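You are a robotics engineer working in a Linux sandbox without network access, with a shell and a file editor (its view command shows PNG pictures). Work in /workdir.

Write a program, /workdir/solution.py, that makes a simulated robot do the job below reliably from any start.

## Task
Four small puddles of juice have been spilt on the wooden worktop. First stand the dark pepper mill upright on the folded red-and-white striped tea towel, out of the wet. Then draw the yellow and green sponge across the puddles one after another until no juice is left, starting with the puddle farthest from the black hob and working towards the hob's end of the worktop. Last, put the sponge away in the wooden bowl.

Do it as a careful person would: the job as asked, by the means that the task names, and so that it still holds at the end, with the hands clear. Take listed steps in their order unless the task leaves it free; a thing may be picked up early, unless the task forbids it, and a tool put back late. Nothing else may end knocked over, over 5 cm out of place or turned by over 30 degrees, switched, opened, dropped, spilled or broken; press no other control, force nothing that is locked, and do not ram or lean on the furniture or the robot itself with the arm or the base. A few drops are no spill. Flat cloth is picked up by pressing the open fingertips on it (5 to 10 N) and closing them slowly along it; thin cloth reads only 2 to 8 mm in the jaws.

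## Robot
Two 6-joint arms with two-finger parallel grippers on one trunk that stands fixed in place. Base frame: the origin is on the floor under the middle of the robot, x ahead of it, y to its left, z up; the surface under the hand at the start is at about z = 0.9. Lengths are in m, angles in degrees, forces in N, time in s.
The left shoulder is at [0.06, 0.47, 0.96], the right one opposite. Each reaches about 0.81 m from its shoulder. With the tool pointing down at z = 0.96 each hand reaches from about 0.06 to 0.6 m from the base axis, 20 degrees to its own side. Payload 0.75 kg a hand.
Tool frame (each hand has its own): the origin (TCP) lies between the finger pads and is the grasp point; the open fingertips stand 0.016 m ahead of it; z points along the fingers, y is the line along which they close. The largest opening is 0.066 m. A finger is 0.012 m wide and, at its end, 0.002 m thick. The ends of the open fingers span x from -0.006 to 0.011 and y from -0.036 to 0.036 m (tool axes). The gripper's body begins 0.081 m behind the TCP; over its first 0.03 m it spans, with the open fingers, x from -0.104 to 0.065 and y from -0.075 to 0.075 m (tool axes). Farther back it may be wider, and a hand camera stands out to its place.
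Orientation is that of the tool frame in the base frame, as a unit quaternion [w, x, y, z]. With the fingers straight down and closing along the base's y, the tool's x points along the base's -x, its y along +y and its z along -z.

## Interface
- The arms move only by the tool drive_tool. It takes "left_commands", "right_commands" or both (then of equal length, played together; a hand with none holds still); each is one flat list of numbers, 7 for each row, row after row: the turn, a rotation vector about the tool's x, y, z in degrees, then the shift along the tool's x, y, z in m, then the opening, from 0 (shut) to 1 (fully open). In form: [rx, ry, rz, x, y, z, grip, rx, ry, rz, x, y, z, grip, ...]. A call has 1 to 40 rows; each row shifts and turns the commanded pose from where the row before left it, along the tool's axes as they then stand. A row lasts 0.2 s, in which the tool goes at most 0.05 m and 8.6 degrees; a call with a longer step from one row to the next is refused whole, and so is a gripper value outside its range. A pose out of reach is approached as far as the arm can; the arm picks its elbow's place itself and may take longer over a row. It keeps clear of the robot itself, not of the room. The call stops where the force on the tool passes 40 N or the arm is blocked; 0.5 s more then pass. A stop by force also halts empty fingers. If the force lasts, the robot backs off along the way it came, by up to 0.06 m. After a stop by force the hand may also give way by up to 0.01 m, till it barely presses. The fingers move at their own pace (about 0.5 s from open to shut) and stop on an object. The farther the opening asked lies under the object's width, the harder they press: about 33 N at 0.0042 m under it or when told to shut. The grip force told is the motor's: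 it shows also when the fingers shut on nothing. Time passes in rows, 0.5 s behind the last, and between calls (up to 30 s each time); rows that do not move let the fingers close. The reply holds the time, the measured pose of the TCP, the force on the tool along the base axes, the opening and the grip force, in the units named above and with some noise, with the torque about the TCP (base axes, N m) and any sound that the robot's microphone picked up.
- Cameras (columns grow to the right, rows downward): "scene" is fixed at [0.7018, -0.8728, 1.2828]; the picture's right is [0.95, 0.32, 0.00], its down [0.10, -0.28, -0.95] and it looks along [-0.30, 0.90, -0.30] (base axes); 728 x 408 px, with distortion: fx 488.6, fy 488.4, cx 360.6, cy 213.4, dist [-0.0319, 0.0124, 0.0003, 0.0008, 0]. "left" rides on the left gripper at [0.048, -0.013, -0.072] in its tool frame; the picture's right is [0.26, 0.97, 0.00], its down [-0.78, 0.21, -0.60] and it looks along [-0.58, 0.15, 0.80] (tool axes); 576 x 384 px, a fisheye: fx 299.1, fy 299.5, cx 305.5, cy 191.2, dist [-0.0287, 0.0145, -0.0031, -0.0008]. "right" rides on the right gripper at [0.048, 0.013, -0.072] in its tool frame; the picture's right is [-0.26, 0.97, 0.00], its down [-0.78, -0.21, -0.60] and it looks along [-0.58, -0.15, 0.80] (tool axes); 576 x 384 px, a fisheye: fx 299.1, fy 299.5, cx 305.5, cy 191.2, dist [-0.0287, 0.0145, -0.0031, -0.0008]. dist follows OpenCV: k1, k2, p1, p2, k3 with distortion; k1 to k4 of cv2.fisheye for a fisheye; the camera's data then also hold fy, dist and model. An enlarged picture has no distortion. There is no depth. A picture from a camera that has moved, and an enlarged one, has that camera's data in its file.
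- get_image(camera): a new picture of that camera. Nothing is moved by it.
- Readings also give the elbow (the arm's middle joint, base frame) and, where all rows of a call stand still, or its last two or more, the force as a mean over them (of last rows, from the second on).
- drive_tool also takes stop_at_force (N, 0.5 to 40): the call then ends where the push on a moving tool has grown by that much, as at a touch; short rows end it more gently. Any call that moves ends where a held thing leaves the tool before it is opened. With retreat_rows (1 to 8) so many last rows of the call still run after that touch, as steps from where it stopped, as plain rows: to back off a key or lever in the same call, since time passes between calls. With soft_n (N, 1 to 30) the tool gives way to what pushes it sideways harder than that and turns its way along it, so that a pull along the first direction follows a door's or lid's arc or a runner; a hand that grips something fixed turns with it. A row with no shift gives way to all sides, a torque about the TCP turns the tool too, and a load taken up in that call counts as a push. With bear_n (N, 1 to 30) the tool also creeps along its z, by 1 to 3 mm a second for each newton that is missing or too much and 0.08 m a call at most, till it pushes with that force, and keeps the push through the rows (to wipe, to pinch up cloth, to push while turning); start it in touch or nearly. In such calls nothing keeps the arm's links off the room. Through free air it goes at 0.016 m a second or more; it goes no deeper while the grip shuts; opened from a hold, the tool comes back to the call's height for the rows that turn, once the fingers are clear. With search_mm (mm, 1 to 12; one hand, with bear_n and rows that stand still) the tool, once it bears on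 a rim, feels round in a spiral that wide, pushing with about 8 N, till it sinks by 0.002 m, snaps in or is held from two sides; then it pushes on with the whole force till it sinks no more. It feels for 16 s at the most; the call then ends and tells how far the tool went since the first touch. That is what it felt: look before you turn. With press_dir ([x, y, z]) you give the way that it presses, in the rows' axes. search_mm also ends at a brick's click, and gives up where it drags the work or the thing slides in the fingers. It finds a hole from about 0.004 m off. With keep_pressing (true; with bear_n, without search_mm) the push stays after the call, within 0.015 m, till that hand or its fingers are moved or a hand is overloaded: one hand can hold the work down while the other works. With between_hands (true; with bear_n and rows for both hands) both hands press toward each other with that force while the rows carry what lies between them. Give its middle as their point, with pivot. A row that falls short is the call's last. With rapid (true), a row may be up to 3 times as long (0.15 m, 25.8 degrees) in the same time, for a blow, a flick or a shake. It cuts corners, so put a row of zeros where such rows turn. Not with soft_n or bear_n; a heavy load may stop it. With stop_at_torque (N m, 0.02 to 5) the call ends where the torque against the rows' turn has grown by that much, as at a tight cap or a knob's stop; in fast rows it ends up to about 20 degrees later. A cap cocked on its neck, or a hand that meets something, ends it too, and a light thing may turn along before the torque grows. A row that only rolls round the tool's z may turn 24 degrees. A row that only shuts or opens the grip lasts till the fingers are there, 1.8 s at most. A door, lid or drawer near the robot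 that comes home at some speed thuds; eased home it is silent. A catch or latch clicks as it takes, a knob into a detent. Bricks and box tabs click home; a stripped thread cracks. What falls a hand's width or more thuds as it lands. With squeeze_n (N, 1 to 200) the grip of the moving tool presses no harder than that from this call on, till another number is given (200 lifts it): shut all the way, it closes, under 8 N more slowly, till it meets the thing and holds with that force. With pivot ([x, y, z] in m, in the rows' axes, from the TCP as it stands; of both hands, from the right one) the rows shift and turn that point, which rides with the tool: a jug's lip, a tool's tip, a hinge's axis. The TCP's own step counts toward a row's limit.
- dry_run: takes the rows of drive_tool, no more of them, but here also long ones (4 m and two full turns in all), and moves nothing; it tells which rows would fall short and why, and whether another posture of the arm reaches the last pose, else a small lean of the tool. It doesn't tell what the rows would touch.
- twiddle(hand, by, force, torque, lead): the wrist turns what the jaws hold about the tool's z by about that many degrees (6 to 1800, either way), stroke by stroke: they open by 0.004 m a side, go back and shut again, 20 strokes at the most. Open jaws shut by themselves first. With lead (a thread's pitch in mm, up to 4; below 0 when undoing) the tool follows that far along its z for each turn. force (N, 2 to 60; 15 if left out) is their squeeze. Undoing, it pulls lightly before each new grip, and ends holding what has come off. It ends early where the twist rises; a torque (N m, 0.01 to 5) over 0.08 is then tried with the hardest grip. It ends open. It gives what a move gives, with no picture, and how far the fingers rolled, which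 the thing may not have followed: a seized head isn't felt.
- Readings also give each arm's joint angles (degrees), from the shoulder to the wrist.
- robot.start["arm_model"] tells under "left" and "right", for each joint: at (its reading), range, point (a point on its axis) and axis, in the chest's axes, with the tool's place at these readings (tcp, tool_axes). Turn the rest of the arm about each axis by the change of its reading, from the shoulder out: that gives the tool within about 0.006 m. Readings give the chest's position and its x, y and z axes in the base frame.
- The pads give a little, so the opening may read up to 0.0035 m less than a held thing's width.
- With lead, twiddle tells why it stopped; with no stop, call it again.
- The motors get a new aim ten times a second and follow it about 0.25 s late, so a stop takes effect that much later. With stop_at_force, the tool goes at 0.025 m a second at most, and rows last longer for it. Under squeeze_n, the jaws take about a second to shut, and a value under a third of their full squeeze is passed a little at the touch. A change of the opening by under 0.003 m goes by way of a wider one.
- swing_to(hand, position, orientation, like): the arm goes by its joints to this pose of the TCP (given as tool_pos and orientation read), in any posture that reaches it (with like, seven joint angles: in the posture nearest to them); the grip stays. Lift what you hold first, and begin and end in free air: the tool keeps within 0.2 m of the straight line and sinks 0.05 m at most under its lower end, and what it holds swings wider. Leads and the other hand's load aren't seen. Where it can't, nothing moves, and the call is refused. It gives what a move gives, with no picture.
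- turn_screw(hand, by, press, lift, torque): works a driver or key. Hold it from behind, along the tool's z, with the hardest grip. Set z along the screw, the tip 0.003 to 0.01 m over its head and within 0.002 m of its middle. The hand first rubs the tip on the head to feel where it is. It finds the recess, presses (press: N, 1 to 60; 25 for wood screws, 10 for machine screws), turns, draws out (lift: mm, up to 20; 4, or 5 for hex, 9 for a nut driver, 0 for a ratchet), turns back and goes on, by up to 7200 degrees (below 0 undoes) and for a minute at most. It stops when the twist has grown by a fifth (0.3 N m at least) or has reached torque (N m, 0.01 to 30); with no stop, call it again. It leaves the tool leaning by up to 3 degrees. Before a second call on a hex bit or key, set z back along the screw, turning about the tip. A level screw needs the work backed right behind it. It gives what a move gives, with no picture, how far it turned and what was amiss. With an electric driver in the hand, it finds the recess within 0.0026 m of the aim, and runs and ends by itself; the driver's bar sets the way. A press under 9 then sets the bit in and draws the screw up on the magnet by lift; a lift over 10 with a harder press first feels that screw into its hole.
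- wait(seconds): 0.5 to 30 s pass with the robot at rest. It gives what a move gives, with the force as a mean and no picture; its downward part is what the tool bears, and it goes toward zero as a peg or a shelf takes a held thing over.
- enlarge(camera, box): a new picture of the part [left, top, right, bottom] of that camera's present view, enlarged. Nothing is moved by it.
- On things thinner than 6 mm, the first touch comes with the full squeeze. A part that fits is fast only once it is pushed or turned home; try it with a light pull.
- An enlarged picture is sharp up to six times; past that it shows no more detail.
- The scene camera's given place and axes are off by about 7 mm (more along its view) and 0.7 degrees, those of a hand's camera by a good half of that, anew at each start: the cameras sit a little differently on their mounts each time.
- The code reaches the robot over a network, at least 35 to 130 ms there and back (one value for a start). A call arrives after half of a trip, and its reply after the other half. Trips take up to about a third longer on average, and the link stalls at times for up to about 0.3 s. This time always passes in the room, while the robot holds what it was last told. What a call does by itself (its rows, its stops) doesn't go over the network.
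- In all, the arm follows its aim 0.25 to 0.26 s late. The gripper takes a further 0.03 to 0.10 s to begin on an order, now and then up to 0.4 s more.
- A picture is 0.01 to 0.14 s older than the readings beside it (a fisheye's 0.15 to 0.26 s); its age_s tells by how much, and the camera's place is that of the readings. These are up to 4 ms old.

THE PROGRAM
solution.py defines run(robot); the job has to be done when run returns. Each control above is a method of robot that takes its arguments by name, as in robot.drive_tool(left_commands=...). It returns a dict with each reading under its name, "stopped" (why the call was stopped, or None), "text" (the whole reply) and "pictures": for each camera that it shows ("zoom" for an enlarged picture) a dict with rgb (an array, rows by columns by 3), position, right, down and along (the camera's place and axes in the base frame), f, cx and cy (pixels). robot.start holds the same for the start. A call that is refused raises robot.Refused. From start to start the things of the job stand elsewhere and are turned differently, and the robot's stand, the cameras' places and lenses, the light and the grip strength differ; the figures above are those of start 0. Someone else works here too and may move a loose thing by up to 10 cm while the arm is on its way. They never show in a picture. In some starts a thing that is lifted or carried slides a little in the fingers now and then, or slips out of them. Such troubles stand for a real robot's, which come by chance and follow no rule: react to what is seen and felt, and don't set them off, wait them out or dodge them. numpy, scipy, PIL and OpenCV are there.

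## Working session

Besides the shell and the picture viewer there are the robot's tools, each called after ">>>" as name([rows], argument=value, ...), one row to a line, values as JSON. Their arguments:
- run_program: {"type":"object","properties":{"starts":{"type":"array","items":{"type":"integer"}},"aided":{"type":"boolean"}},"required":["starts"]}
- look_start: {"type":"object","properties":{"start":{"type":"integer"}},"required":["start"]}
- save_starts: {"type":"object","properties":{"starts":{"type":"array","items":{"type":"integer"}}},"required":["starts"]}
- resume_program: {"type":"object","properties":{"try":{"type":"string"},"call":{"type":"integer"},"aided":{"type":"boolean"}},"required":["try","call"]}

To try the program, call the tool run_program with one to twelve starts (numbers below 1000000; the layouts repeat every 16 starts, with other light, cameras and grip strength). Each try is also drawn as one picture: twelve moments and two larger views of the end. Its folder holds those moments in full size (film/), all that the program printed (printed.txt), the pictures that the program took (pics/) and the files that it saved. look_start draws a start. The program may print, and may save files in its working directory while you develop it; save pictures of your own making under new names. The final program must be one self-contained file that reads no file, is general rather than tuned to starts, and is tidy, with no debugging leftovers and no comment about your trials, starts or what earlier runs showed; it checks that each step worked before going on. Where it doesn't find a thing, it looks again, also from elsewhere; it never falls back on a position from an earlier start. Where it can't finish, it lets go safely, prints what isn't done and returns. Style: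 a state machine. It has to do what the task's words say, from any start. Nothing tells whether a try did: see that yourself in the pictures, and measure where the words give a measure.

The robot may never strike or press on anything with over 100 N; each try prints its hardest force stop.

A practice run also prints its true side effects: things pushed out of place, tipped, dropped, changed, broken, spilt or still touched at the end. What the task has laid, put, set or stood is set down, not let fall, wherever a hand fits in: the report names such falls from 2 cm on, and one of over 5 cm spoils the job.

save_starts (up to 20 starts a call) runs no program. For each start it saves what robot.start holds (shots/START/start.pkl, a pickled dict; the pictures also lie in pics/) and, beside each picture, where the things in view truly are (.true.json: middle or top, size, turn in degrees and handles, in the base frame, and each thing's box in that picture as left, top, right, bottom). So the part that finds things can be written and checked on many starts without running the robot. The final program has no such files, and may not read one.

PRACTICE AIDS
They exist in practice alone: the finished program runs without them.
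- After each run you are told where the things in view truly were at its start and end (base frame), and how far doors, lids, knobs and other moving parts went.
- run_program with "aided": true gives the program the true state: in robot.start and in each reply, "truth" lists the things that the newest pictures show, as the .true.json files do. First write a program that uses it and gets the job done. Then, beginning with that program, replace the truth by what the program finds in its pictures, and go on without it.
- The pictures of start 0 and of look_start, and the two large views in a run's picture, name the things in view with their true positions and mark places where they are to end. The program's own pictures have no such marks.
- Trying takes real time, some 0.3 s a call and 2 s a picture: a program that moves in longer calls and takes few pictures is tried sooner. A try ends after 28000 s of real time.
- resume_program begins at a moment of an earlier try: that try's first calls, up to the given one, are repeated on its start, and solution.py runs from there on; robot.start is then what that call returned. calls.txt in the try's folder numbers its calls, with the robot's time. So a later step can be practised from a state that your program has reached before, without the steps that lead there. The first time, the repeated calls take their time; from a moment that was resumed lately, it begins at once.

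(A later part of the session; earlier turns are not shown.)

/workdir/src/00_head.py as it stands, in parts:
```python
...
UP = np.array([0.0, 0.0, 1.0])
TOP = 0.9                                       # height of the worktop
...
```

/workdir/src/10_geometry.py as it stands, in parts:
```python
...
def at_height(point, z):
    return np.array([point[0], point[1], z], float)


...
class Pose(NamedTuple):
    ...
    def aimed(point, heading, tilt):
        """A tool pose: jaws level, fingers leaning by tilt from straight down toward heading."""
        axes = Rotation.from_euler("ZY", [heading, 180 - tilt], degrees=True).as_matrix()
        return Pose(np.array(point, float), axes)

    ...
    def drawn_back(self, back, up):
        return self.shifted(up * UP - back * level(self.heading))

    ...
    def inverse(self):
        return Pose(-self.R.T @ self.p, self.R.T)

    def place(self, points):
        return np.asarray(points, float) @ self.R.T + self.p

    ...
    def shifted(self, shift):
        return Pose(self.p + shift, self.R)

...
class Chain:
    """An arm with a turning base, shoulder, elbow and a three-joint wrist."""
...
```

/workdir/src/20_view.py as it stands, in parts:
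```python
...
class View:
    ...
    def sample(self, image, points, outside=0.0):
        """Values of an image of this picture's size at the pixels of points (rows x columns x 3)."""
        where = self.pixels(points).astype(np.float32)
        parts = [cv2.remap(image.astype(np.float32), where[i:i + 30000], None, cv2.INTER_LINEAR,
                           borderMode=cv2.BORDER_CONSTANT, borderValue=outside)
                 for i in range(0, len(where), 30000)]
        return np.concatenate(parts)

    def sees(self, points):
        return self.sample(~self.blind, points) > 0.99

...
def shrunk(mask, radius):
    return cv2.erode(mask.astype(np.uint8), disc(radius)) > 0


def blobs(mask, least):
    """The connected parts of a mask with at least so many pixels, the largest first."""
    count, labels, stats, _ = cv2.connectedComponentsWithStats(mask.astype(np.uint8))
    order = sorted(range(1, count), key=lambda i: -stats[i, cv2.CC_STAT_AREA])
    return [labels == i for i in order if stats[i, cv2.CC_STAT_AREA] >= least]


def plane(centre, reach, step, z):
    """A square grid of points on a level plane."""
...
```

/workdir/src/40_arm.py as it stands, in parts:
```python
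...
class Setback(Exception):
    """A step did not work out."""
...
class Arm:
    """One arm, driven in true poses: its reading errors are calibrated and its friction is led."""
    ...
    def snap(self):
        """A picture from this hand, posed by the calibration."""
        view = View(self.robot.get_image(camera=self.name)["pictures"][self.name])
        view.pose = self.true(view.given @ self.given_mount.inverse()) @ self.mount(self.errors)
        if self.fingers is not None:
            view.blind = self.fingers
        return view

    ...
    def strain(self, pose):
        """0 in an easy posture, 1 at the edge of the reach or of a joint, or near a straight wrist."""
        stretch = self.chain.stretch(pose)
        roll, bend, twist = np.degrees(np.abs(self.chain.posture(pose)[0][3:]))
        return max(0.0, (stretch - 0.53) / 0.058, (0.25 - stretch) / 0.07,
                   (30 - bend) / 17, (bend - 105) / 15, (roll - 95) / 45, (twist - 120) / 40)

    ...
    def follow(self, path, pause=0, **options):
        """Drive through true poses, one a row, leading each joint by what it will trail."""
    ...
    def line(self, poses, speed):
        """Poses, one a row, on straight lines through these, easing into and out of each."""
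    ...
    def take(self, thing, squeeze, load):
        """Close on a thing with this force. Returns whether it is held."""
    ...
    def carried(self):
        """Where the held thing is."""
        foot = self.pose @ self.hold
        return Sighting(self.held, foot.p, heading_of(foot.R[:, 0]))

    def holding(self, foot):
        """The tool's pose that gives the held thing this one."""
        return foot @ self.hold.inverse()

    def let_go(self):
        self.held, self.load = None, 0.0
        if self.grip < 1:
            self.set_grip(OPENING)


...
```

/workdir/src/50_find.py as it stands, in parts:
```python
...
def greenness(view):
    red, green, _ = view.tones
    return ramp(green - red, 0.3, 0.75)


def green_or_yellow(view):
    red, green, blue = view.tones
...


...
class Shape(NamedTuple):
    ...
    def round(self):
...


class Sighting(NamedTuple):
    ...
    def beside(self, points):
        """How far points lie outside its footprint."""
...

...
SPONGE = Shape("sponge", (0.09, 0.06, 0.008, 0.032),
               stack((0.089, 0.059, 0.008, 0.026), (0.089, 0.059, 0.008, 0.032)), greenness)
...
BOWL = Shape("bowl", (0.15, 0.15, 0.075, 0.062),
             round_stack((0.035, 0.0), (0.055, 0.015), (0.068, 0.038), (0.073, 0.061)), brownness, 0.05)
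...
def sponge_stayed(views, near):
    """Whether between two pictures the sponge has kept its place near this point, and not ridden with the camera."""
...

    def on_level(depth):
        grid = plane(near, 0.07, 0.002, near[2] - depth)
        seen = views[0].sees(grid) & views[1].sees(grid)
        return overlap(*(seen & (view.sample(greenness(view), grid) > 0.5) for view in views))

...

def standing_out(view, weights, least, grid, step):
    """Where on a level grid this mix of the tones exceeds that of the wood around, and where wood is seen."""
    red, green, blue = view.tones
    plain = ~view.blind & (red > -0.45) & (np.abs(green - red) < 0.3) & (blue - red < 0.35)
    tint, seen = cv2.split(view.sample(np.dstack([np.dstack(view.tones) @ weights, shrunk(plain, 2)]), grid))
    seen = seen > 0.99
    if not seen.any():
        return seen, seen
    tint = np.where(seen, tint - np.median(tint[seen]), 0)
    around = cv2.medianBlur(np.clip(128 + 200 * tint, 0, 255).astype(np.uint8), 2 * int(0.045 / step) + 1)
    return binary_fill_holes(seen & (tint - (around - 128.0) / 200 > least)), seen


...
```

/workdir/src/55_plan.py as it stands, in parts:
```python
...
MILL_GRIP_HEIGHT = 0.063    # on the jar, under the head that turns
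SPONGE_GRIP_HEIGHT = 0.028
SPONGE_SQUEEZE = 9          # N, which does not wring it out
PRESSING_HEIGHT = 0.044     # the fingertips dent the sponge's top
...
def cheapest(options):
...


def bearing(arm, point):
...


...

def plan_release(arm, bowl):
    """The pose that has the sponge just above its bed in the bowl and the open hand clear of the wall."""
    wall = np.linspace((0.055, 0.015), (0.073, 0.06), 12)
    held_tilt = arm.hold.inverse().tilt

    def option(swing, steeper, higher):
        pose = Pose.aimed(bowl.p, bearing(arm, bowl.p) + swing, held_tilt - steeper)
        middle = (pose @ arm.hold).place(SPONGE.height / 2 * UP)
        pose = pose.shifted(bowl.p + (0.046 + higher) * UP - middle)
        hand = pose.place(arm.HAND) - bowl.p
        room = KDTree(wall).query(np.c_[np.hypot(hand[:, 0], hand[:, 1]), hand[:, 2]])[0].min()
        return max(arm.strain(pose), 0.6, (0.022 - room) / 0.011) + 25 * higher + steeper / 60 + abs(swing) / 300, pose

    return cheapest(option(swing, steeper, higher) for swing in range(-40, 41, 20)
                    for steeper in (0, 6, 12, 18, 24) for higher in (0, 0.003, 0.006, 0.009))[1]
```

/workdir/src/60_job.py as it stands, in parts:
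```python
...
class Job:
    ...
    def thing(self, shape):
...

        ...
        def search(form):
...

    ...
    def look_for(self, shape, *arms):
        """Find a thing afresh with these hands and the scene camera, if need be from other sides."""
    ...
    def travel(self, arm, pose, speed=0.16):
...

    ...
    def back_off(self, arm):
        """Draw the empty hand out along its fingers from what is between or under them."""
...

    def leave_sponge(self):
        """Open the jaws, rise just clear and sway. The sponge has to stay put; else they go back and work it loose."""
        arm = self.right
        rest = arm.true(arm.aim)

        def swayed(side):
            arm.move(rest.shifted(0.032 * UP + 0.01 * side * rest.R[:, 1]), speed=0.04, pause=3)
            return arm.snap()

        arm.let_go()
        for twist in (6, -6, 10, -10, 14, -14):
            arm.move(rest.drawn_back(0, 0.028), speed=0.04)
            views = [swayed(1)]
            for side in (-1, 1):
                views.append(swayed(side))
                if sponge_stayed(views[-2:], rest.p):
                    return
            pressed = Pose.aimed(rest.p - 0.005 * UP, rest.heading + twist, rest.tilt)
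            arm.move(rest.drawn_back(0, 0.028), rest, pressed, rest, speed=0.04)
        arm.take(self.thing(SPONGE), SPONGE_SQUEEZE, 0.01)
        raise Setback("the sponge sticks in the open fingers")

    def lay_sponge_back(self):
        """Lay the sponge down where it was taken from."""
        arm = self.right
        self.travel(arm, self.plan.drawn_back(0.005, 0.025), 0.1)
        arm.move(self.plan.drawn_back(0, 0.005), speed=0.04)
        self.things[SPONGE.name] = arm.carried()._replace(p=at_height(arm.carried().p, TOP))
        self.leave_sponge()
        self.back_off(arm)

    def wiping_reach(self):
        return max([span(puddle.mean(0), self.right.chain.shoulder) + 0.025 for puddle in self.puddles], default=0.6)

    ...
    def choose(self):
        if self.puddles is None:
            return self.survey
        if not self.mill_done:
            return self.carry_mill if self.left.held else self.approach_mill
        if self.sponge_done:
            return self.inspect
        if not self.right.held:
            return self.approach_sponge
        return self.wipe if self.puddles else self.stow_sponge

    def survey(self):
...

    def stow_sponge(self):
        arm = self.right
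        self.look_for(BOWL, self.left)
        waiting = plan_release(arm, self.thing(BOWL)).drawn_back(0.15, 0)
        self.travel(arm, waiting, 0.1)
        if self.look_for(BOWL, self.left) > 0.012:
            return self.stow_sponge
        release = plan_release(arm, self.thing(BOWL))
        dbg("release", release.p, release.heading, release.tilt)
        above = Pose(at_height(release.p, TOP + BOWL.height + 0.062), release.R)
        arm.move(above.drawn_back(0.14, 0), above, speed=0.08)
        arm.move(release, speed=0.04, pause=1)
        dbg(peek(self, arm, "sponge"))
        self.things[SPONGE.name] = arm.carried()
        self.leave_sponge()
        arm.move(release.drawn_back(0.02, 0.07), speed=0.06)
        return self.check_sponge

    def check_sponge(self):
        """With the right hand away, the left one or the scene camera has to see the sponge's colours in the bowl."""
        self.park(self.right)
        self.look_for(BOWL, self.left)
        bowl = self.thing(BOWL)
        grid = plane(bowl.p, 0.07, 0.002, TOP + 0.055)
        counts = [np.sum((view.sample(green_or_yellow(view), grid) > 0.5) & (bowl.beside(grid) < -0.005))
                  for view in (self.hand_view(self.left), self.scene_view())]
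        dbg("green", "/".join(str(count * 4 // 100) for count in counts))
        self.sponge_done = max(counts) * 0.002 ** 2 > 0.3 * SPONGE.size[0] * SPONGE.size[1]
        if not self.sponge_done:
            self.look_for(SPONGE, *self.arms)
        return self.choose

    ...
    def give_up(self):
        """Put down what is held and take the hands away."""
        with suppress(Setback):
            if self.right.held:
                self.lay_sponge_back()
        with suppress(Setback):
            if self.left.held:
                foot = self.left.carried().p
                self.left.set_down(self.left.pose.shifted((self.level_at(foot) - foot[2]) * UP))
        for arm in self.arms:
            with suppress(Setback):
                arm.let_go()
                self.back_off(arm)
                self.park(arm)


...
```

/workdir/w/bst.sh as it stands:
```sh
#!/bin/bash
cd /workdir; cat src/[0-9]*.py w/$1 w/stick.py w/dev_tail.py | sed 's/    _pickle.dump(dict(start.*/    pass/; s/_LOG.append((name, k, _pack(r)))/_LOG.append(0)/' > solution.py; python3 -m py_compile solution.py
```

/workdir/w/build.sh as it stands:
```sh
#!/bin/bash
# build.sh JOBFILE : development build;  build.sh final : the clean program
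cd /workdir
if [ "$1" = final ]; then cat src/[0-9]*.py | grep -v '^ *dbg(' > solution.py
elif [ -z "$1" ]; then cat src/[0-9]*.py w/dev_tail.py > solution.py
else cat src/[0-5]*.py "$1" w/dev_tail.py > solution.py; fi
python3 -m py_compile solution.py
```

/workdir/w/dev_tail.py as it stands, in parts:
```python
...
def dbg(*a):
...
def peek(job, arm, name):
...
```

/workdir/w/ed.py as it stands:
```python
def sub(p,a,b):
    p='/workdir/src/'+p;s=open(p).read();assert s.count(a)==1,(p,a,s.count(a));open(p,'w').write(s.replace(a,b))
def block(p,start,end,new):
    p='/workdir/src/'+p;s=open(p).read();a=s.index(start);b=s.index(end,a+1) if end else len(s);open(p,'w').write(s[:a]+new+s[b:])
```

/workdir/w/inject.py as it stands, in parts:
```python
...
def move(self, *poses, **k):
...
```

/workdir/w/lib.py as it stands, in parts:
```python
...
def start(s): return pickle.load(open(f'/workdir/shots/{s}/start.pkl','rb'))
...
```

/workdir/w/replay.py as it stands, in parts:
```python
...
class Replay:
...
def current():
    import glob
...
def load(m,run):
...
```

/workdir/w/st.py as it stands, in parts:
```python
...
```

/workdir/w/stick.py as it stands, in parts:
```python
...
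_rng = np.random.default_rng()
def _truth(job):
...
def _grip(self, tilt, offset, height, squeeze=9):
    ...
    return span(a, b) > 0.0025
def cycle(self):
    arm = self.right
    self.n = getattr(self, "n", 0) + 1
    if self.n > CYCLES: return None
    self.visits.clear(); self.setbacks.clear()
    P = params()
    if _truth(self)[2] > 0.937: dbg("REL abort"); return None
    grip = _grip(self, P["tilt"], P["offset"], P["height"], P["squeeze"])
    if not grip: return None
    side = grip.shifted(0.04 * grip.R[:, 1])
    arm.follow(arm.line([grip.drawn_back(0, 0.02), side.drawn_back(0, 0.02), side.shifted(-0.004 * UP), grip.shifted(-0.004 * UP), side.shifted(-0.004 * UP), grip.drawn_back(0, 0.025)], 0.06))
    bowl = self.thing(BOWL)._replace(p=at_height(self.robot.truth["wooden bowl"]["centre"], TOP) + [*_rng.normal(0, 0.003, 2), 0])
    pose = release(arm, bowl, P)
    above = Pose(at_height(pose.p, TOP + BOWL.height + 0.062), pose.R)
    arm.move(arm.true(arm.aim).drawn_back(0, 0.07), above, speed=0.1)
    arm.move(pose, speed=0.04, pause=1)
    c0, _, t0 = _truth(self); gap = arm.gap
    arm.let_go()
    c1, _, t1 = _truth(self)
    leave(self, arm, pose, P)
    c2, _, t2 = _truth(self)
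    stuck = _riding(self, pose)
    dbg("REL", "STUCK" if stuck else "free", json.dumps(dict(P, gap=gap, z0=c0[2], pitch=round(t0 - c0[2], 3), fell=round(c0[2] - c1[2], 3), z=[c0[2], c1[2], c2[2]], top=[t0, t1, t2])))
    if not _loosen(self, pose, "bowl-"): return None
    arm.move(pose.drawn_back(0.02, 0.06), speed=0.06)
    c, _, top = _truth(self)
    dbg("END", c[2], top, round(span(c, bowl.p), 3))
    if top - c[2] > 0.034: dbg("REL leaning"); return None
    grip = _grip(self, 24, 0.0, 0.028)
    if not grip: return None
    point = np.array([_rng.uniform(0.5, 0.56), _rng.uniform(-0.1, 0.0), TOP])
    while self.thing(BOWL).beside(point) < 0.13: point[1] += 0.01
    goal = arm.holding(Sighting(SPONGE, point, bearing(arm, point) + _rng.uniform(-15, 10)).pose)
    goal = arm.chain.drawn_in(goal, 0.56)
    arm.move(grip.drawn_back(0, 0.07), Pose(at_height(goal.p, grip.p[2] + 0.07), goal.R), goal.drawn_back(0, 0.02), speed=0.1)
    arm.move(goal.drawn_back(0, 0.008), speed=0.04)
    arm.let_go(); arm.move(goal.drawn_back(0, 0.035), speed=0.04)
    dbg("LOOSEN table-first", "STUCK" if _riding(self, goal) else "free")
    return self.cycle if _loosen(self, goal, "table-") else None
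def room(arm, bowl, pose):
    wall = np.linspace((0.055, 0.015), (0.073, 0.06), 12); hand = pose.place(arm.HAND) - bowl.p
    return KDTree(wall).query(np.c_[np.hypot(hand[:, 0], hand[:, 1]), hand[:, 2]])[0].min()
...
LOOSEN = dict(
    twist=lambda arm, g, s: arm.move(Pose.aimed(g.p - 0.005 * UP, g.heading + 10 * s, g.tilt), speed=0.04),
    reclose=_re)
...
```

```bash
cd /workdir/w; for f in ../runs/045*/notes.txt; do echo $f; grep -h 'REL\|LOOSEN\|END' $f | sed 's/"//g; s/squeeze: 9, //' | cut -d' ' -f2- | cut -c1-220; done
```

```text
../runs/045_start1031/notes.txt
REL free {tilt: 46, offset: 0.008, height: 0.033, steeper: 8, drop: 0.016, exit: along, gap: 0.0477, z0: 0.948, pitch: 0.021, fell: 0.011, z: [0.948, 0.937, 0.937], top: [0.969, 0.953, 0.953]}
END 0.937 0.953 0.001
LOOSEN table-first STUCK
LOOSEN table-reclose free
REL free {tilt: 46, offset: 0.008, height: 0.033, steeper: 0, drop: 0.016, exit: along, gap: 0.0428, z0: 0.948, pitch: 0.018, fell: 0.011, z: [0.948, 0.937, 0.937], top: [0.966, 0.954, 0.954]}
END 0.937 0.954 0.002
LOOSEN table-first STUCK
REL STUCK {tilt: 38, offset: 0.022, height: 0.033, steeper: 8, drop: 0.016, exit: along, gap: 0.0356, z0: 0.944, pitch: 0.027, fell: 0.001, z: [0.944, 0.943, 0.987], top: [0.971, 0.967, 1.022]}
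LOOSEN bowl-reclose STUCK
LOOSEN bowl-reclose STUCK
LOOSEN bowl-twist STUCK
LOOSEN bowl-twist STUCK
LOOSEN bowl-twist free
END 0.949 0.991 0.019
REL leaning
../runs/045_start220/notes.txt
REL free {tilt: 46, offset: 0.015, height: 0.033, steeper: 8, drop: 0.016, exit: along, gap: 0.0435, z0: 0.949, pitch: 0.022, fell: 0.011, z: [0.949, 0.938, 0.937], top: [0.971, 0.954, 0.954]}
END 0.937 0.954 0.004
LOOSEN table-first free
REL free {tilt: 46, offset: 0.015, height: 0.033, steeper: 8, drop: 0.009, exit: along, gap: 0.0403, z0: 0.943, pitch: 0.02, fell: 0.0, z: [0.943, 0.943, 0.937], top: [0.963, 0.964, 0.955]}
END 0.937 0.955 0.004
LOOSEN table-first STUCK
LOOSEN table-reclose STUCK
LOOSEN table-twist STUCK
LOOSEN table-twist free
REL free {tilt: 46, offset: 0.008, height: 0.028, steeper: 16, drop: 0.009, exit: along, gap: 0.0483, z0: 0.942, pitch: 0.026, fell: 0.003, z: [0.942, 0.939, 0.97], top: [0.968, 0.961, 1.0]}
END 0.941 0.97 0.008
LOOSEN table-first STUCK
LOOSEN table-twist STUCK
REL abort
../runs/045_start221/notes.txt
REL free {tilt: 46, offset: 0.015, height: 0.033, steeper: 16, drop: 0.009, exit: along, gap: 0.0443, z0: 0.943, pitch: 0.024, fell: 0.006, z: [0.943, 0.937, 0.937], top: [0.967, 0.954, 0.954]}
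END 0.937 0.954 0.003
LOOSEN table-first STUCK
LOOSEN table-twist STUCK
REL free {tilt: 46, offset: 0.022, height: 0.028, steeper: 8, drop: 0.016, exit: up, gap: 0.0449, z0: 0.948, pitch: 0.023, fell: 0.011, z: [0.948, 0.937, 0.937], top: [0.971, 0.954, 0.954]}
END 0.937 0.954 0.0
LOOSEN table-first free
REL free {tilt: 46, offset: 0.022, height: 0.028, steeper: 8, drop: 0.016, exit: up, gap: 0.0428, z0: 0.951, pitch: 0.019, fell: 0.014, z: [0.951, 0.937, 0.937], top: [0.97, 0.956, 0.957]}
END 0.937 0.957 0.006
REL abort
../runs/045_start223/notes.txt
REL STUCK {tilt: 46, offset: 0.008, height: 0.028, steeper: 16, drop: 0.016, exit: up, gap: 0.0477, z0: 0.95, pitch: 0.027, fell: 0.013, z: [0.95, 0.937, 0.967], top: [0.977, 0.955, 0.989]}
LOOSEN bowl-twist free
END 0.937 0.956 0.006
LOOSEN table-first free
REL free {tilt: 46, offset: 0.008, height: 0.028, steeper: 8, drop: 0.016, exit: along, gap: 0.048, z0: 0.95, pitch: 0.021, fell: 0.013, z: [0.95, 0.937, 0.938], top: [0.971, 0.955, 0.959]}
END 0.938 0.959 0.001
LOOSEN table-first STUCK
LOOSEN table-twist free
REL free {tilt: 46, offset: 0.008, height: 0.028, steeper: 8, drop: 0.016, exit: up, gap: 0.0475, z0: 0.951, pitch: 0.022, fell: 0.014, z: [0.951, 0.937, 0.937], top: [0.973, 0.954, 0.954]}
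END 0.937 0.954 0.006
LOOSEN table-first STUCK
LOOSEN table-twist free
REL free {tilt: 38, offset: 0.022, height: 0.033, steeper: 16, drop: 0.016, exit: along, gap: 0.0373, z0: 0.949, pitch: 0.027, fell: 0.011, z: [0.949, 0.938, 0.938], top: [0.976, 0.957, 0.957]}
END 0.938 0.957 0.003
LOOSEN table-first STUCK
LOOSEN table-reclose STUCK
LOOSEN table-reclose free
REL abort
```

```bash
cd /workdir/w; cp stick.py stick_bowl.py; python3 - <<'E'
s=open('stick.py').read()
a=s.index('def cycle(self):');b=s.index('def room(')
s=s[:a]+'''def cycle(self):
    arm = self.right
    self.n = getattr(self, "n", 0) + 1
    if self.n > CYCLES: return None
    self.visits.clear(); self.setbacks.clear()
    P = params()
    if _truth(self)[2] > 0.937: dbg("REL abort"); return None
    grip = _grip(self, P["tilt"], P["offset"], P["height"], P["squeeze"])
    if not grip: return None
    g0 = arm.gap
    point = np.array([_rng.uniform(0.5, 0.55), _rng.uniform(-0.08, 0.0), TOP])
    while self.thing(BOWL).beside(point) < 0.14: point[1] += 0.01
    goal = arm.holding(Sighting(SPONGE, point, bearing(arm, point) + _rng.uniform(-15, 10)).pose)
    a, b = goal.shifted(0.04 * goal.R[:, 1] - P["press"] * UP), goal.shifted(-0.04 * goal.R[:, 1] - P["press"] * UP)
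    arm.follow(arm.line([grip.drawn_back(0, 0.02), a.drawn_back(0, 0.025), a, b, a, goal.drawn_back(0, 0.035)], 0.06))
    pose = goal.drawn_back(0, P["above"])
    arm.move(pose, speed=0.04, pause=1)
    c0, _, t0 = _truth(self); gap = arm.gap; lag = arm.pose.p[2] - pose.p[2]
    arm.let_go()
    c1, _, t1 = _truth(self)
    arm.move(pose.drawn_back(0, 0.025), speed=0.04)
    c2, _, t2 = _truth(self)
    stuck = t2 > 0.936
    dbg("REL", "STUCK" if stuck else "free", json.dumps(dict(P, g0=g0, gap=gap, lag=round(lag, 4), z0=c0[2], pitch=round(t0 - c0[2], 3), fell=round(c0[2] - c1[2], 3),
        overlap=round(0.932 - pose.place((0.011, 0, 0.016))[2] - lag, 4), z=[c0[2], c1[2], c2[2]], top=[t0, t1, t2])))
    for k in range(8):
        if _truth(self)[2] < 0.936: return self.cycle
        arm.move(goal, speed=0.04); LOOSEN["twist"](arm, goal, (-1) ** k); arm.move(goal, goal.drawn_back(0, 0.032), speed=0.04)
        dbg("LOOSEN twist", "STUCK" if _truth(self)[2] > 0.936 else "free")
'''+s[b:]
open('stick.py','w').write(s)
E
cat > stick1.py <<'E'
CYCLES = 20
def params():
    return dict(tilt=int(_rng.choice([38, 46])), offset=float(_rng.choice([0.008, 0.015])), height=float(_rng.choice([0.028, 0.031, 0.034])),
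                squeeze=9, above=float(_rng.choice([0.014, 0.02])), press=float(_rng.choice([0.004, 0.007])))
E
./bst.sh stick1.py
```

```text
(no output)
```

>>> run_program(starts=[1031,223,1010,221], aided=true)

```text
start 1031: the program ran to its end; ended at 671 s after 311 calls; force stops 0; side effects: none; picture: runs/046_start1031/film.png
truly, at the start (base frame, m): pepper mill middle [0.582, 0.222, 0.937], turned -40.0 degrees; folded tea towel middle [0.423, 0.383, 0.908], turned 159.0 degrees; sponge middle [0.577, -0.051, 0.916]; wooden bowl middle [0.585, -0.23, 0.931], turned -90.0 degrees
truly, at the end (base frame, m): pepper mill middle [0.582, 0.222, 0.937], turned -40.0 degrees; folded tea towel middle [0.423, 0.383, 0.908], turned 159.0 degrees; sponge middle [0.541, -0.016, 0.916]; wooden bowl middle [0.585, -0.23, 0.931], turned -90.0 degrees; head of the pepper mill middle [0.582, 0.222, 1.004], turned to 0.0 degrees (shut 0.0, open 360.0); faceted glass middle [0.672, 0.263, 0.948], turned -40.0 degrees; tied bunch of rosemary middle [0.659, 0.273, 1.055], turned -89.0 degrees; big steel bowl of curd cheese middle [0.823, 0.144, 0.942], turned -90.0 degrees; front white chopping board middle [0.843, -0.275, 0.904], turned -90.0 degrees; steel bowl of chopped herbs middle [0.94, -0.081, 0.935], turned -90.0 degrees; tablespoon in the cheese middle [0.903, 0.22, 0.966], turned -144.0 degrees
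truly, parts that move: kitchen scale tare button slides from 0 (shut) to 2 (open) mm: -0 at the start, -0 to -0 on the way, -0 at the end; head of the pepper mill turns from 0 (shut) to 360 (open) degrees: 0 at the start, 0 to 0 on the way, 0 at the end
Not done: not all juice is wiped up; the sponge is not in the bowl.

start 223: the program ran to its end; ended at 687 s after 312 calls; force stops 0; side effects: none; picture: runs/046_start223/film.png
truly, at the start (base frame, m): pepper mill middle [0.582, 0.122, 0.937], turned -40.0 degrees; folded tea towel middle [0.395, 0.262, 0.908], turned 123.0 degrees; sponge middle [0.571, -0.17, 0.916]; wooden bowl middle [0.485, -0.428, 0.931], turned 175.0 degrees
truly, at the end (base frame, m): pepper mill middle [0.582, 0.122, 0.937], turned -40.0 degrees; folded tea towel middle [0.395, 0.262, 0.908], turned 123.0 degrees; sponge middle [0.553, -0.038, 0.916]; wooden bowl middle [0.485, -0.428, 0.931], turned 175.0 degrees; top of the pepper mill middle [0.582, 0.122, 0.972], turned -40.0 degrees; head of the pepper mill middle [0.582, 0.122, 1.004], turned to 0.0 degrees (shut 0.0, open 360.0); faceted glass middle [0.672, 0.163, 0.948], turned -40.0 degrees; tied bunch of rosemary middle [0.659, 0.173, 1.055], turned -89.0 degrees; big steel bowl of curd cheese middle [0.823, 0.044, 0.942], turned -90.0 degrees; tablespoon in the cheese middle [0.903, 0.12, 0.966], turned -144.0 degrees; steel bowl of chopped herbs middle [0.94, -0.181, 0.935], turned -90.0 degrees; front white chopping board middle [0.843, -0.375, 0.904], turned -90.0 degrees
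truly, parts that move: kitchen scale tare button slides from 0 (shut) to 2 (open) mm: -0 at the start, -0 to -0 on the way, -0 at the end; head of the pepper mill turns from 0 (shut) to 360 (open) degrees: 0 at the start, 0 to 0 on the way, 0 at the end
Not done: not all juice is wiped up; the sponge is not in the bowl.

start 1010: the program ran to its end; ended at 722 s after 331 calls; force stops 0; side effects: none; picture: runs/046_start1010/film.png
truly, at the start (base frame, m): pepper mill middle [0.582, 0.272, 0.937], turned -40.0 degrees; folded tea towel middle [0.314, 0.436, 0.908], turned 119.0 degrees; sponge middle [0.534, 0.118, 0.916]; wooden bowl middle [0.508, -0.27, 0.931], turned 150.0 degrees; kitchen scale tare button middle [0.534, -0.525, 0.919], slid to -0.0 (shut 0.0, open 0.002); head of the pepper mill middle [0.582, 0.272, 1.004], turned to 0.0 degrees (shut 0.0, open 360.0); tied bunch of rosemary middle [0.659, 0.323, 1.055], turned -89.0 degrees; kitchen scale middle [0.62, -0.47, 0.909], turned -90.0 degrees; ramekin middle [0.57, -0.66, 0.923], turned -90.0 degrees
truly, at the end (base frame, m): pepper mill middle [0.582, 0.272, 0.937], turned -40.0 degrees; folded tea towel middle [0.314, 0.436, 0.908], turned 119.0 degrees; sponge middle [0.546, -0.023, 0.916]; wooden bowl middle [0.508, -0.27, 0.931], turned 150.0 degrees; head of the pepper mill middle [0.582, 0.272, 1.004], turned to 0.0 degrees (shut 0.0, open 360.0); big steel bowl of curd cheese middle [0.823, 0.194, 0.942], turned -90.0 degrees; front white chopping board middle [0.843, -0.225, 0.904], turned -90.0 degrees; faceted glass middle [0.672, 0.313, 0.948], turned -40.0 degrees; tied bunch of rosemary middle [0.659, 0.323, 1.055], turned -89.0 degrees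; steel bowl of chopped herbs middle [0.94, -0.031, 0.935], turned -90.0 degrees; kitchen scale middle [0.62, -0.47, 0.909], turned -90.0 degrees
truly, parts that move: kitchen scale tare button slides from 0 (shut) to 2 (open) mm: -0 at the start, -0 to -0 on the way, -0 at the end; head of the pepper mill turns from 0 (shut) to 360 (open) degrees: 0 at the start, 0 to 0 on the way, 0 at the end
Not done: not all juice is wiped up; the sponge is not in the bowl.

start 221: the program ran to its end; ended at 681 s after 312 calls; force stops 0; side effects: none; picture: runs/046_start221/film.png
truly, at the start (base frame, m): pepper mill middle [0.632, 0.272, 0.937], turned -40.0 degrees; folded tea towel middle [0.385, 0.37, 0.908], turned -49.0 degrees; sponge middle [0.617, 0.036, 0.916]; wooden bowl middle [0.635, -0.222, 0.931], turned -81.0 degrees; head of the pepper mill middle [0.632, 0.272, 1.004], turned to 0.0 degrees (shut 0.0, open 360.0); tied bunch of rosemary middle [0.709, 0.323, 1.055], turned -89.0 degrees
truly, at the end (base frame, m): pepper mill middle [0.632, 0.272, 0.937], turned -40.0 degrees; folded tea towel middle [0.385, 0.37, 0.908], turned -49.0 degrees; sponge middle [0.555, -0.017, 0.916]; wooden bowl middle [0.635, -0.222, 0.931], turned -81.0 degrees; head of the pepper mill middle [0.632, 0.272, 1.004], turned to 0.0 degrees (shut 0.0, open 360.0); faceted glass middle [0.722, 0.313, 0.948], turned -40.0 degrees; tied bunch of rosemary middle [0.709, 0.323, 1.055], turned -89.0 degrees; big steel bowl of curd cheese middle [0.873, 0.194, 0.942], turned -90.0 degrees; front white chopping board middle [0.893, -0.225, 0.904], turned -90.0 degrees; steel bowl of chopped herbs middle [0.99, -0.031, 0.935], turned -90.0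 degrees
truly, parts that move: head of the pepper mill turns from 0 (shut) to 360 (open) degrees: 0 at the start, 0 to 0 on the way, 0 at the end; kitchen scale tare button slides from 0 (shut) to 2 (open) mm: -0 at the start, -0 to -0 on the way, -0 at the end
Not done: not all juice is wiped up; the sponge is not in the bowl.
```

```bash
cd /workdir/w; python3 st.py 046; grep -h 'REL STUCK\|entry' ../runs/046*/notes.txt | sed 's/"//g; s/squeeze: 9, //' | cut -d' ' -f3- | cut -c1-240
```

```text
046_start1010 ffffffffffffSfffff(entry-caught)(entry-caught)Sf
046_start1031 ffffffffSffffSffffff
046_start221 ffffffff(entry-caught)ffffffffffff
046_start223 fff(entry-caught)Sffffffff(entry-caught)ffffffff
tilt 38:3/42 46:2/38
offset 0.008:4/39 0.015:1/41
height 0.028:4/34 0.031:1/23 0.034:0/23
squeeze 9:5/80
above 0.014:4/49 0.02:1/31
press 0.004:3/34 0.007:2/46
g0 0.0239:2/16 0.0449:0/16 0.0463:0/11 0.047:1/19 0.0476:2/18
gap 0.0171:2/16 0.0387:1/15 0.0404:0/17 0.0428:0/16 0.0456:2/16
lag -0.005:0/16 -0.0033:0/15 -0.0025:1/14 -0.0021:1/19 -0.0014:3/16
z0 0.92:2/11 0.923:0/16 0.925:1/21 0.9264:1/10 0.93:1/22
pitch 0.016:0/4 0.017:2/21 0.018:0/0 0.018:1/32 0.019:2/23
fell -0.007:2/11 0.007:0/16 0.009:1/21 0.0104:1/10 0.014:1/22
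overlap 0.0012:0/15 0.0061:0/15 0.0088:1/18 0.0107:4/16 0.013:0/16
{'twist': '5/6'}
STUCK {tilt: 38, offset: 0.008, height: 0.028, above: 0.02, press: 0.004, g0: 0.0474, gap: 0.0403, lag: -0.0016, z0: 0.931, pitch: 0.018, fell: 0.015, overlap: 0.0088, z: [0.931, 0.916, 0.937], top: [0.949, 0.932, 0.959]}
entry-caught 0.932 0.937
entry-caught 0.932 0.937
STUCK {tilt: 38, offset: 0.015, height: 0.028, above: 0.014, press: 0.004, g0: 0.0387, gap: 0.0341, lag: 0.0007, z0: 0.92, pitch: 0.026, fell: -0.002, overlap: 0.013, z: [0.92, 0.922, 0.944], top: [0.946, 0.946, 0.979]}
STUCK {tilt: 46, offset: 0.008, height: 0.031, above: 0.014, press: 0.007, g0: 0.0492, gap: 0.0478, lag: -0.0024, z0: 0.926, pitch: 0.017, fell: 0.01, overlap: 0.0122, z: [0.926, 0.916, 0.936], top: [0.943, 0.932, 0.956]}
STUCK {tilt: 46, offset: 0.008, height: 0.028, above: 0.014, press: 0.004, g0: 0.049, gap: 0.0476, lag: -0.001, z0: 0.928, pitch: 0.017, fell: 0.012, overlap: 0.011, z: [0.928, 0.916, 0.938], top: [0.945, 0.932, 0.958]}
entry-caught 0.932 0.937
entry-caught 0.932 0.939
STUCK {tilt: 38, offset: 0.008, height: 0.028, above: 0.014, press: 0.007, g0: 0.0371, gap: 0.0345, lag: 0.004, z0: 0.922, pitch: 0.027, fell: -0.001, overlap: 0.0123, z: [0.922, 0.923, 0.942], top: [0.949, 0.948, 0.981]}
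entry-caught 0.932 0.939
```

```bash
cd /workdir/w; python3 - <<'E'
import glob,json,collections,numpy as np
G=collections.defaultdict(list)
for f in sorted(glob.glob('../runs/046*/notes.txt')):
    caught=0
    for l in open(f):
        w=l.split(None,3)
        if 'entry-caught' in l: caught+=1
        elif len(w)>3 and w[1]=='REL':
            r=json.loads(w[3]);G[r['height'],r['tilt'],r['offset']].append(f"{f.split('start')[1][:4].strip('/')[-2:]}:{r['g0']*1e3:.0f}>{r['gap']*1e3:.0f}p{r['pitch']*1e3:.0f}z{(r['z0']-.916-r['above']-r['lag'])*1e3:.0f}"+'C'*caught+('S' if w[2]=='STUCK' else ''));caught=0
for k in sorted(G): print(k,*G[k])
E
```

```text
(0.028, 38, 0.008) 10:46>40p18z-3 10:48>40p18z-4 10:47>39p19z-5 10:47>40p18z-3S 31:49>48p17z-2 31:49>48p17z-1 21:49>48p17z-2 23:49>48p16z-1 23:37>34p27z-12CS 23:48>45p17z-2 23:49>46p17z-3
(0.028, 38, 0.015) 10:39>34p26z-11CCS 10:46>41p16z-1 31:48>46p17z-2 31:48>46p17z-2 21:47>44p17z-3 23:47>44p17z-2
(0.028, 46, 0.008) 10:45>40p17z-3 31:49>48p17z-1S 23:49>47p17z-2
(0.028, 46, 0.015) 10:45>40p18z-4 10:45>40p18z-4 10:45>38p18z-3 10:46>39p18z-4 10:43>39p18z-4 31:49>48p17z-1 31:49>46p17z-2 21:50>48p16z-1 21:48>46p17z-2 21:47>46p17z-2C 21:47>44p17z-3 23:47>46p17z-3 23:47>45p16z-2 23:47>44p18z-4
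(0.031, 38, 0.008) 31:47>42p18z-3 31:47>43p18z-4 21:47>44p17z-3 21:47>43p18z-4 23:24>17p24z-14C
(0.031, 38, 0.015) 10:44>36p19z-5 10:44>36p18z-4 23:47>43p18z-3 23:46>43p18z-4 23:47>42p19z-4 23:45>40p18z-4
(0.031, 46, 0.008) 10:47>39p18z-4 31:49>46p18z-3 31:49>48p17z-2S 21:49>44p18z-3 23:47>44p18z-3 23:47>42p18z-3 23:47>44p18z-3
(0.031, 46, 0.015) 10:41>34p18z-5 31:47>43p19z-4 31:47>43p18z-3 31:45>40p22z-6 23:47>43p18z-3
(0.034, 38, 0.008) 10:44>35p19z-4 31:47>43p18z-3 31:44>36p24z-7 21:45>38p19z-5 21:45>39p19z-4 21:47>43p19z-4 21:46>41p18z-3 23:43>38p19z-4
(0.034, 38, 0.015) 31:46>42p18z-4 31:45>40p19z-5 31:45>38p19z-5 21:46>41p18z-4 21:44>38p19z-5 21:45>39p19z-4
(0.034, 46, 0.008) 10:46>40p17z-2 31:47>42p19z-3 21:47>42p18z-3 21:47>43p18z-3 23:43>38p18z-3
(0.034, 46, 0.015) 10:42>33p20z-6 10:43>33p20z-5 21:46>40p19z-4 21:47>41p19z-4
```

```bash
cd /workdir/w; cat > /tmp/p.py <<'E'
from ed import *
sub('55_plan.py','SPONGE_GRIP_HEIGHT = 0.028\n','SPONGE_GRIP_HEIGHT = 0.031\nSPONGE_DROP = 0.021         # let go this high over its bed, it sinks out of the jaws that it all but fills\n')
block('55_plan.py','def plan_release(arm, bowl):',None,'''def plan_release(arm, bowl):
    """The pose from which the sponge drops onto its bed in the bowl, with room under the open hand."""
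    wall = np.linspace((0.055, 0.015), (0.073, 0.06), 12)
    held_tilt = arm.hold.inverse().tilt

    def option(swing, steeper):
        pose = Pose.aimed(bowl.p, bearing(arm, bowl.p) + swing, held_tilt - steeper)
        middle = (pose @ arm.hold).place(SPONGE.height / 2 * UP)
        pose = pose.shifted(bowl.p + (0.037 + SPONGE_DROP) * UP - middle)
        hand = pose.place(arm.HAND) - bowl.p - SPONGE_DROP / 2 * UP
        room = KDTree(wall).query(np.c_[np.hypot(hand[:, 0], hand[:, 1]), hand[:, 2]])[0].min()
        return max(arm.strain(pose), 0.6, (0.019 - room) / 0.011) + steeper / 60 + abs(swing) / 300, pose

    return cheapest(option(swing, steeper) for swing in range(-40, 41, 20) for steeper in range(0, 29, 4))[1]
''')
block('50_find.py','    def on_level(depth):','def standing_out','''    def on_level(height):
        grid = plane(near, 0.07, 0.002, near[2] + height)
        seen = views[0].sees(grid) & views[1].sees(grid)
        return overlap(*(seen & (view.sample(greenness(view), grid) > 0.5) for view in views))

    in_picture = overlap(*(np.any(blobs(shrunk(green_or_yellow(view), 2), 1)[:1], 0) for view in views))
    dbg("overlap", max(map(on_level, np.arange(-0.006, 0.04, 0.006))), in_picture)
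    return in_picture < 0.7 and max(map(on_level, np.arange(-0.006, 0.04, 0.006))) > 0.85


''')
block('60_job.py','    def leave_sponge(self):','    def wiping_reach','''    def leave_sponge(self, release):
        """Open the jaws here, rise just clear and sway. The sponge has to stay put; else they work it loose."""
        arm = self.right
        bed = release.drawn_back(0, -SPONGE_DROP)
        low, clear = bed.drawn_back(0, 0.007), bed.drawn_back(0, 0.031)

        def swayed(side):
            arm.move(clear.shifted(0.004 * UP + 0.01 * side * bed.R[:, 1]), speed=0.04, pause=3)
            return arm.snap()

        arm.move(release, speed=0.04, pause=1)
        if arm.held:
            self.things[SPONGE.name] = arm.carried()._replace(p=at_height((bed @ arm.hold).p, TOP))
        dbg(peek(self, arm, "sponge"))
        arm.let_go()
        for twist in (6, -6, 10, -10, 14, -14):
            arm.move(clear, speed=0.04)
            views = [swayed(1)]
            for side in (-1, 1):
                views.append(swayed(side))
                if sponge_stayed(views[-2:], bed.p):
                    return
            arm.move(clear, low, Pose.aimed(bed.p + 0.002 * UP, bed.heading + twist, bed.tilt), low, speed=0.04)
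        sponge = self.thing(SPONGE)
        arm.take(sponge._replace(p=at_height(sponge.p, arm.pose.p[2] - SPONGE_GRIP_HEIGHT)), SPONGE_SQUEEZE, 0.01)
        raise Setback("the sponge sticks in the open fingers")

    def lay_sponge_back(self):
        """Lay the sponge down where it was taken from."""
        self.travel(self.right, self.plan.drawn_back(0.005, 0.03), 0.1)
        self.leave_sponge(self.plan.drawn_back(0, SPONGE_DROP))
        self.back_off(self.right)

    def over_bowl(self):
        return self.thing(BOWL).beside(self.right.carried().p) < -0.04

''')
sub('60_job.py','''        return self.wipe if self.puddles else self.stow_sponge
''','''        if self.puddles:
            return self.wipe
        return self.release_sponge if self.over_bowl() else self.carry_sponge
''')
sub('60_job.py','''            self.leave_sponge()
            raise Setback("a finger''','''            self.leave_sponge(grip.drawn_back(0, SPONGE_DROP))
            raise Setback("a finger''')
block('60_job.py','    def stow_sponge(self):','    def check_sponge','''    def carry_sponge(self):
        """Wait in front of the bowl till it is seen to stay where it is, then lift the sponge over its rim."""
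        arm = self.right
        self.look_for(BOWL, self.left)
        self.travel(arm, plan_release(arm, self.thing(BOWL)).drawn_back(0.15, 0), 0.1)
        if self.look_for(BOWL, self.left) > 0.012:
            return self.carry_sponge
        release = plan_release(arm, self.thing(BOWL))
        above = Pose(at_height(release.p, TOP + BOWL.height + 0.062), release.R)
        arm.move(above.drawn_back(0.14, 0), above, speed=0.08)
        return self.release_sponge

    def release_sponge(self):
        release = plan_release(self.right, self.thing(BOWL))
        dbg("release", release.p, release.heading, release.tilt, self.right.hold.inverse().tilt)
        self.leave_sponge(release)
        self.right.move(release.drawn_back(0.02, 0.06), speed=0.06)
        return self.check_sponge

''')
sub('60_job.py','''            if self.right.held:
                self.lay_sponge_back()''','''            if self.right.held and not self.over_bowl():
                self.lay_sponge_back()''')
E
PYTHONPATH=. python3 /tmp/p.py && ./build.sh
cat > t_stay.py <<'E'
import glob,re,pickle,os,sys,numpy as np,cv2,replay
m=replay.current()
out=[]
m.dbg=lambda *a: out.append(f"{a[1]:.2f}/{a[2]:.2f}")
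for run,dz in (('041_start221',-0.011),('041_start220',-0.009),('041_start223',-0.009),('040_start213',-0.009)):
    d='../runs/'+run
    V={v.call:v for v in replay.load(m,run)}
    log=pickle.load(open(d+'/log.pkl','rb'))['log']
    notes=open(d+'/notes.txt').read()
    rest=np.array(re.search(r'release \[(.*?)\]',notes).group(1).split(),float)+[0,0,dz]
    res=[]
    for x in re.finditer(r'\[(\d+)\] overlap (\S+)',notes):
        c=int(x.group(1))
        if c in V and c-2 in V: r=m.sponge_stayed([V[c-2],V[c]],rest);res.append(f"{float(x.group(2)):.2f}>{out[-1]}{'+' if r else '-'}")
    print(run,*res)
# release plans
st=replay.Replay('041_start221');arm=m.Arm.__new__(m.Arm);arm.chain=m.Chain(st.start['arm_model']['right'],np.array(st.start['chest position']))
for b in ((0.635,-0.222),(0.575,-0.37),(0.471,-0.399),(0.489,-0.314)):
    row=[]
    for t in (38,46,54):
        for o in (0.008,0.015,0.022):
            arm.hold=m.Pose.aimed((-o,0,0.029),0,t).inverse()
            p=m.plan_release(arm,m.Sighting(m.BOWL,np.array([*b,0.9]),0));row.append(f"{t}/{o*1e3:.0f}:{t-p.tilt:.0f}s{arm.strain(p):.1f}")
    print(b,*row)
E
python3 t_stay.py
```

```text
stow_sponge: the sponge sticks in the open fingers
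stow_sponge: the bowl is not to be seen
Not done: the sponge is not in the bowl.
041_start221 1.00>1.00/0.81- 1.00>1.00/0.82- 0.38>0.39/0.92- 0.60>0.60/0.91- 0.80>0.97/0.62+ 0.76>0.97/0.60+ 0.42>0.43/0.90- 0.47>0.47/0.92- 0.81>0.97/0.58+ 0.79>0.93/0.60+ 0.82>0.91/0.62+ 0.79>0.97/0.60+ 0.94>1.00/0.57+
Done.
041_start220 0.59>0.60/0.92- 0.62>0.63/0.92- 0.99>0.98/0.56+
Done.
041_start223 0.76>0.76/1.00- 0.76>0.77/0.99- 0.79>0.79/1.00- 0.80>0.81/1.00- 0.86>0.87/0.99- 0.87>0.88/0.99- 0.99>0.99/0.57+
Done.
040_start213 0.76>0.77/0.57- 0.90>0.92/0.63+
(0.635, -0.222) 38/8:-0s0.0 38/15:4s0.0 38/22:8s0.2 46/8:8s0.0 46/15:8s0.0 46/22:12s0.0 54/8:12s0.0 54/15:16s0.0 54/22:12s0.0
(0.575, -0.37) 38/8:-0s0.0 38/15:4s0.0 38/22:8s0.0 46/8:8s0.0 46/15:8s0.0 46/22:12s0.0 54/8:12s0.4 54/15:16s0.0 54/22:12s0.4
(0.471, -0.399) 38/8:-0s0.3 38/15:4s0.0 38/22:8s0.0 46/8:8s0.3 46/15:8s0.3 46/22:12s0.0 54/8:12s0.6 54/15:16s0.3 54/22:12s0.6
(0.489, -0.314) 38/8:-0s0.2 38/15:4s0.0 38/22:8s0.0 46/8:8s0.2 46/15:8s0.2 46/22:12s0.0 54/8:12s0.6 54/15:16s0.2 54/22:12s0.6
```

```bash
cd /workdir/w; cat > /tmp/p.py <<'E'
from ed import *
sub('60_job.py','at_height((bed @ arm.hold).p, TOP))','at_height(arm.carried().p, TOP))')
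E
PYTHONPATH=. python3 /tmp/p.py && ./build.sh; sed -i 's/t=t.replace(.APPROACH_./t=t.replace("RELEASE_","REL_").replace("APPROACH_"/' brief.sh
```

```text
(no output)
```

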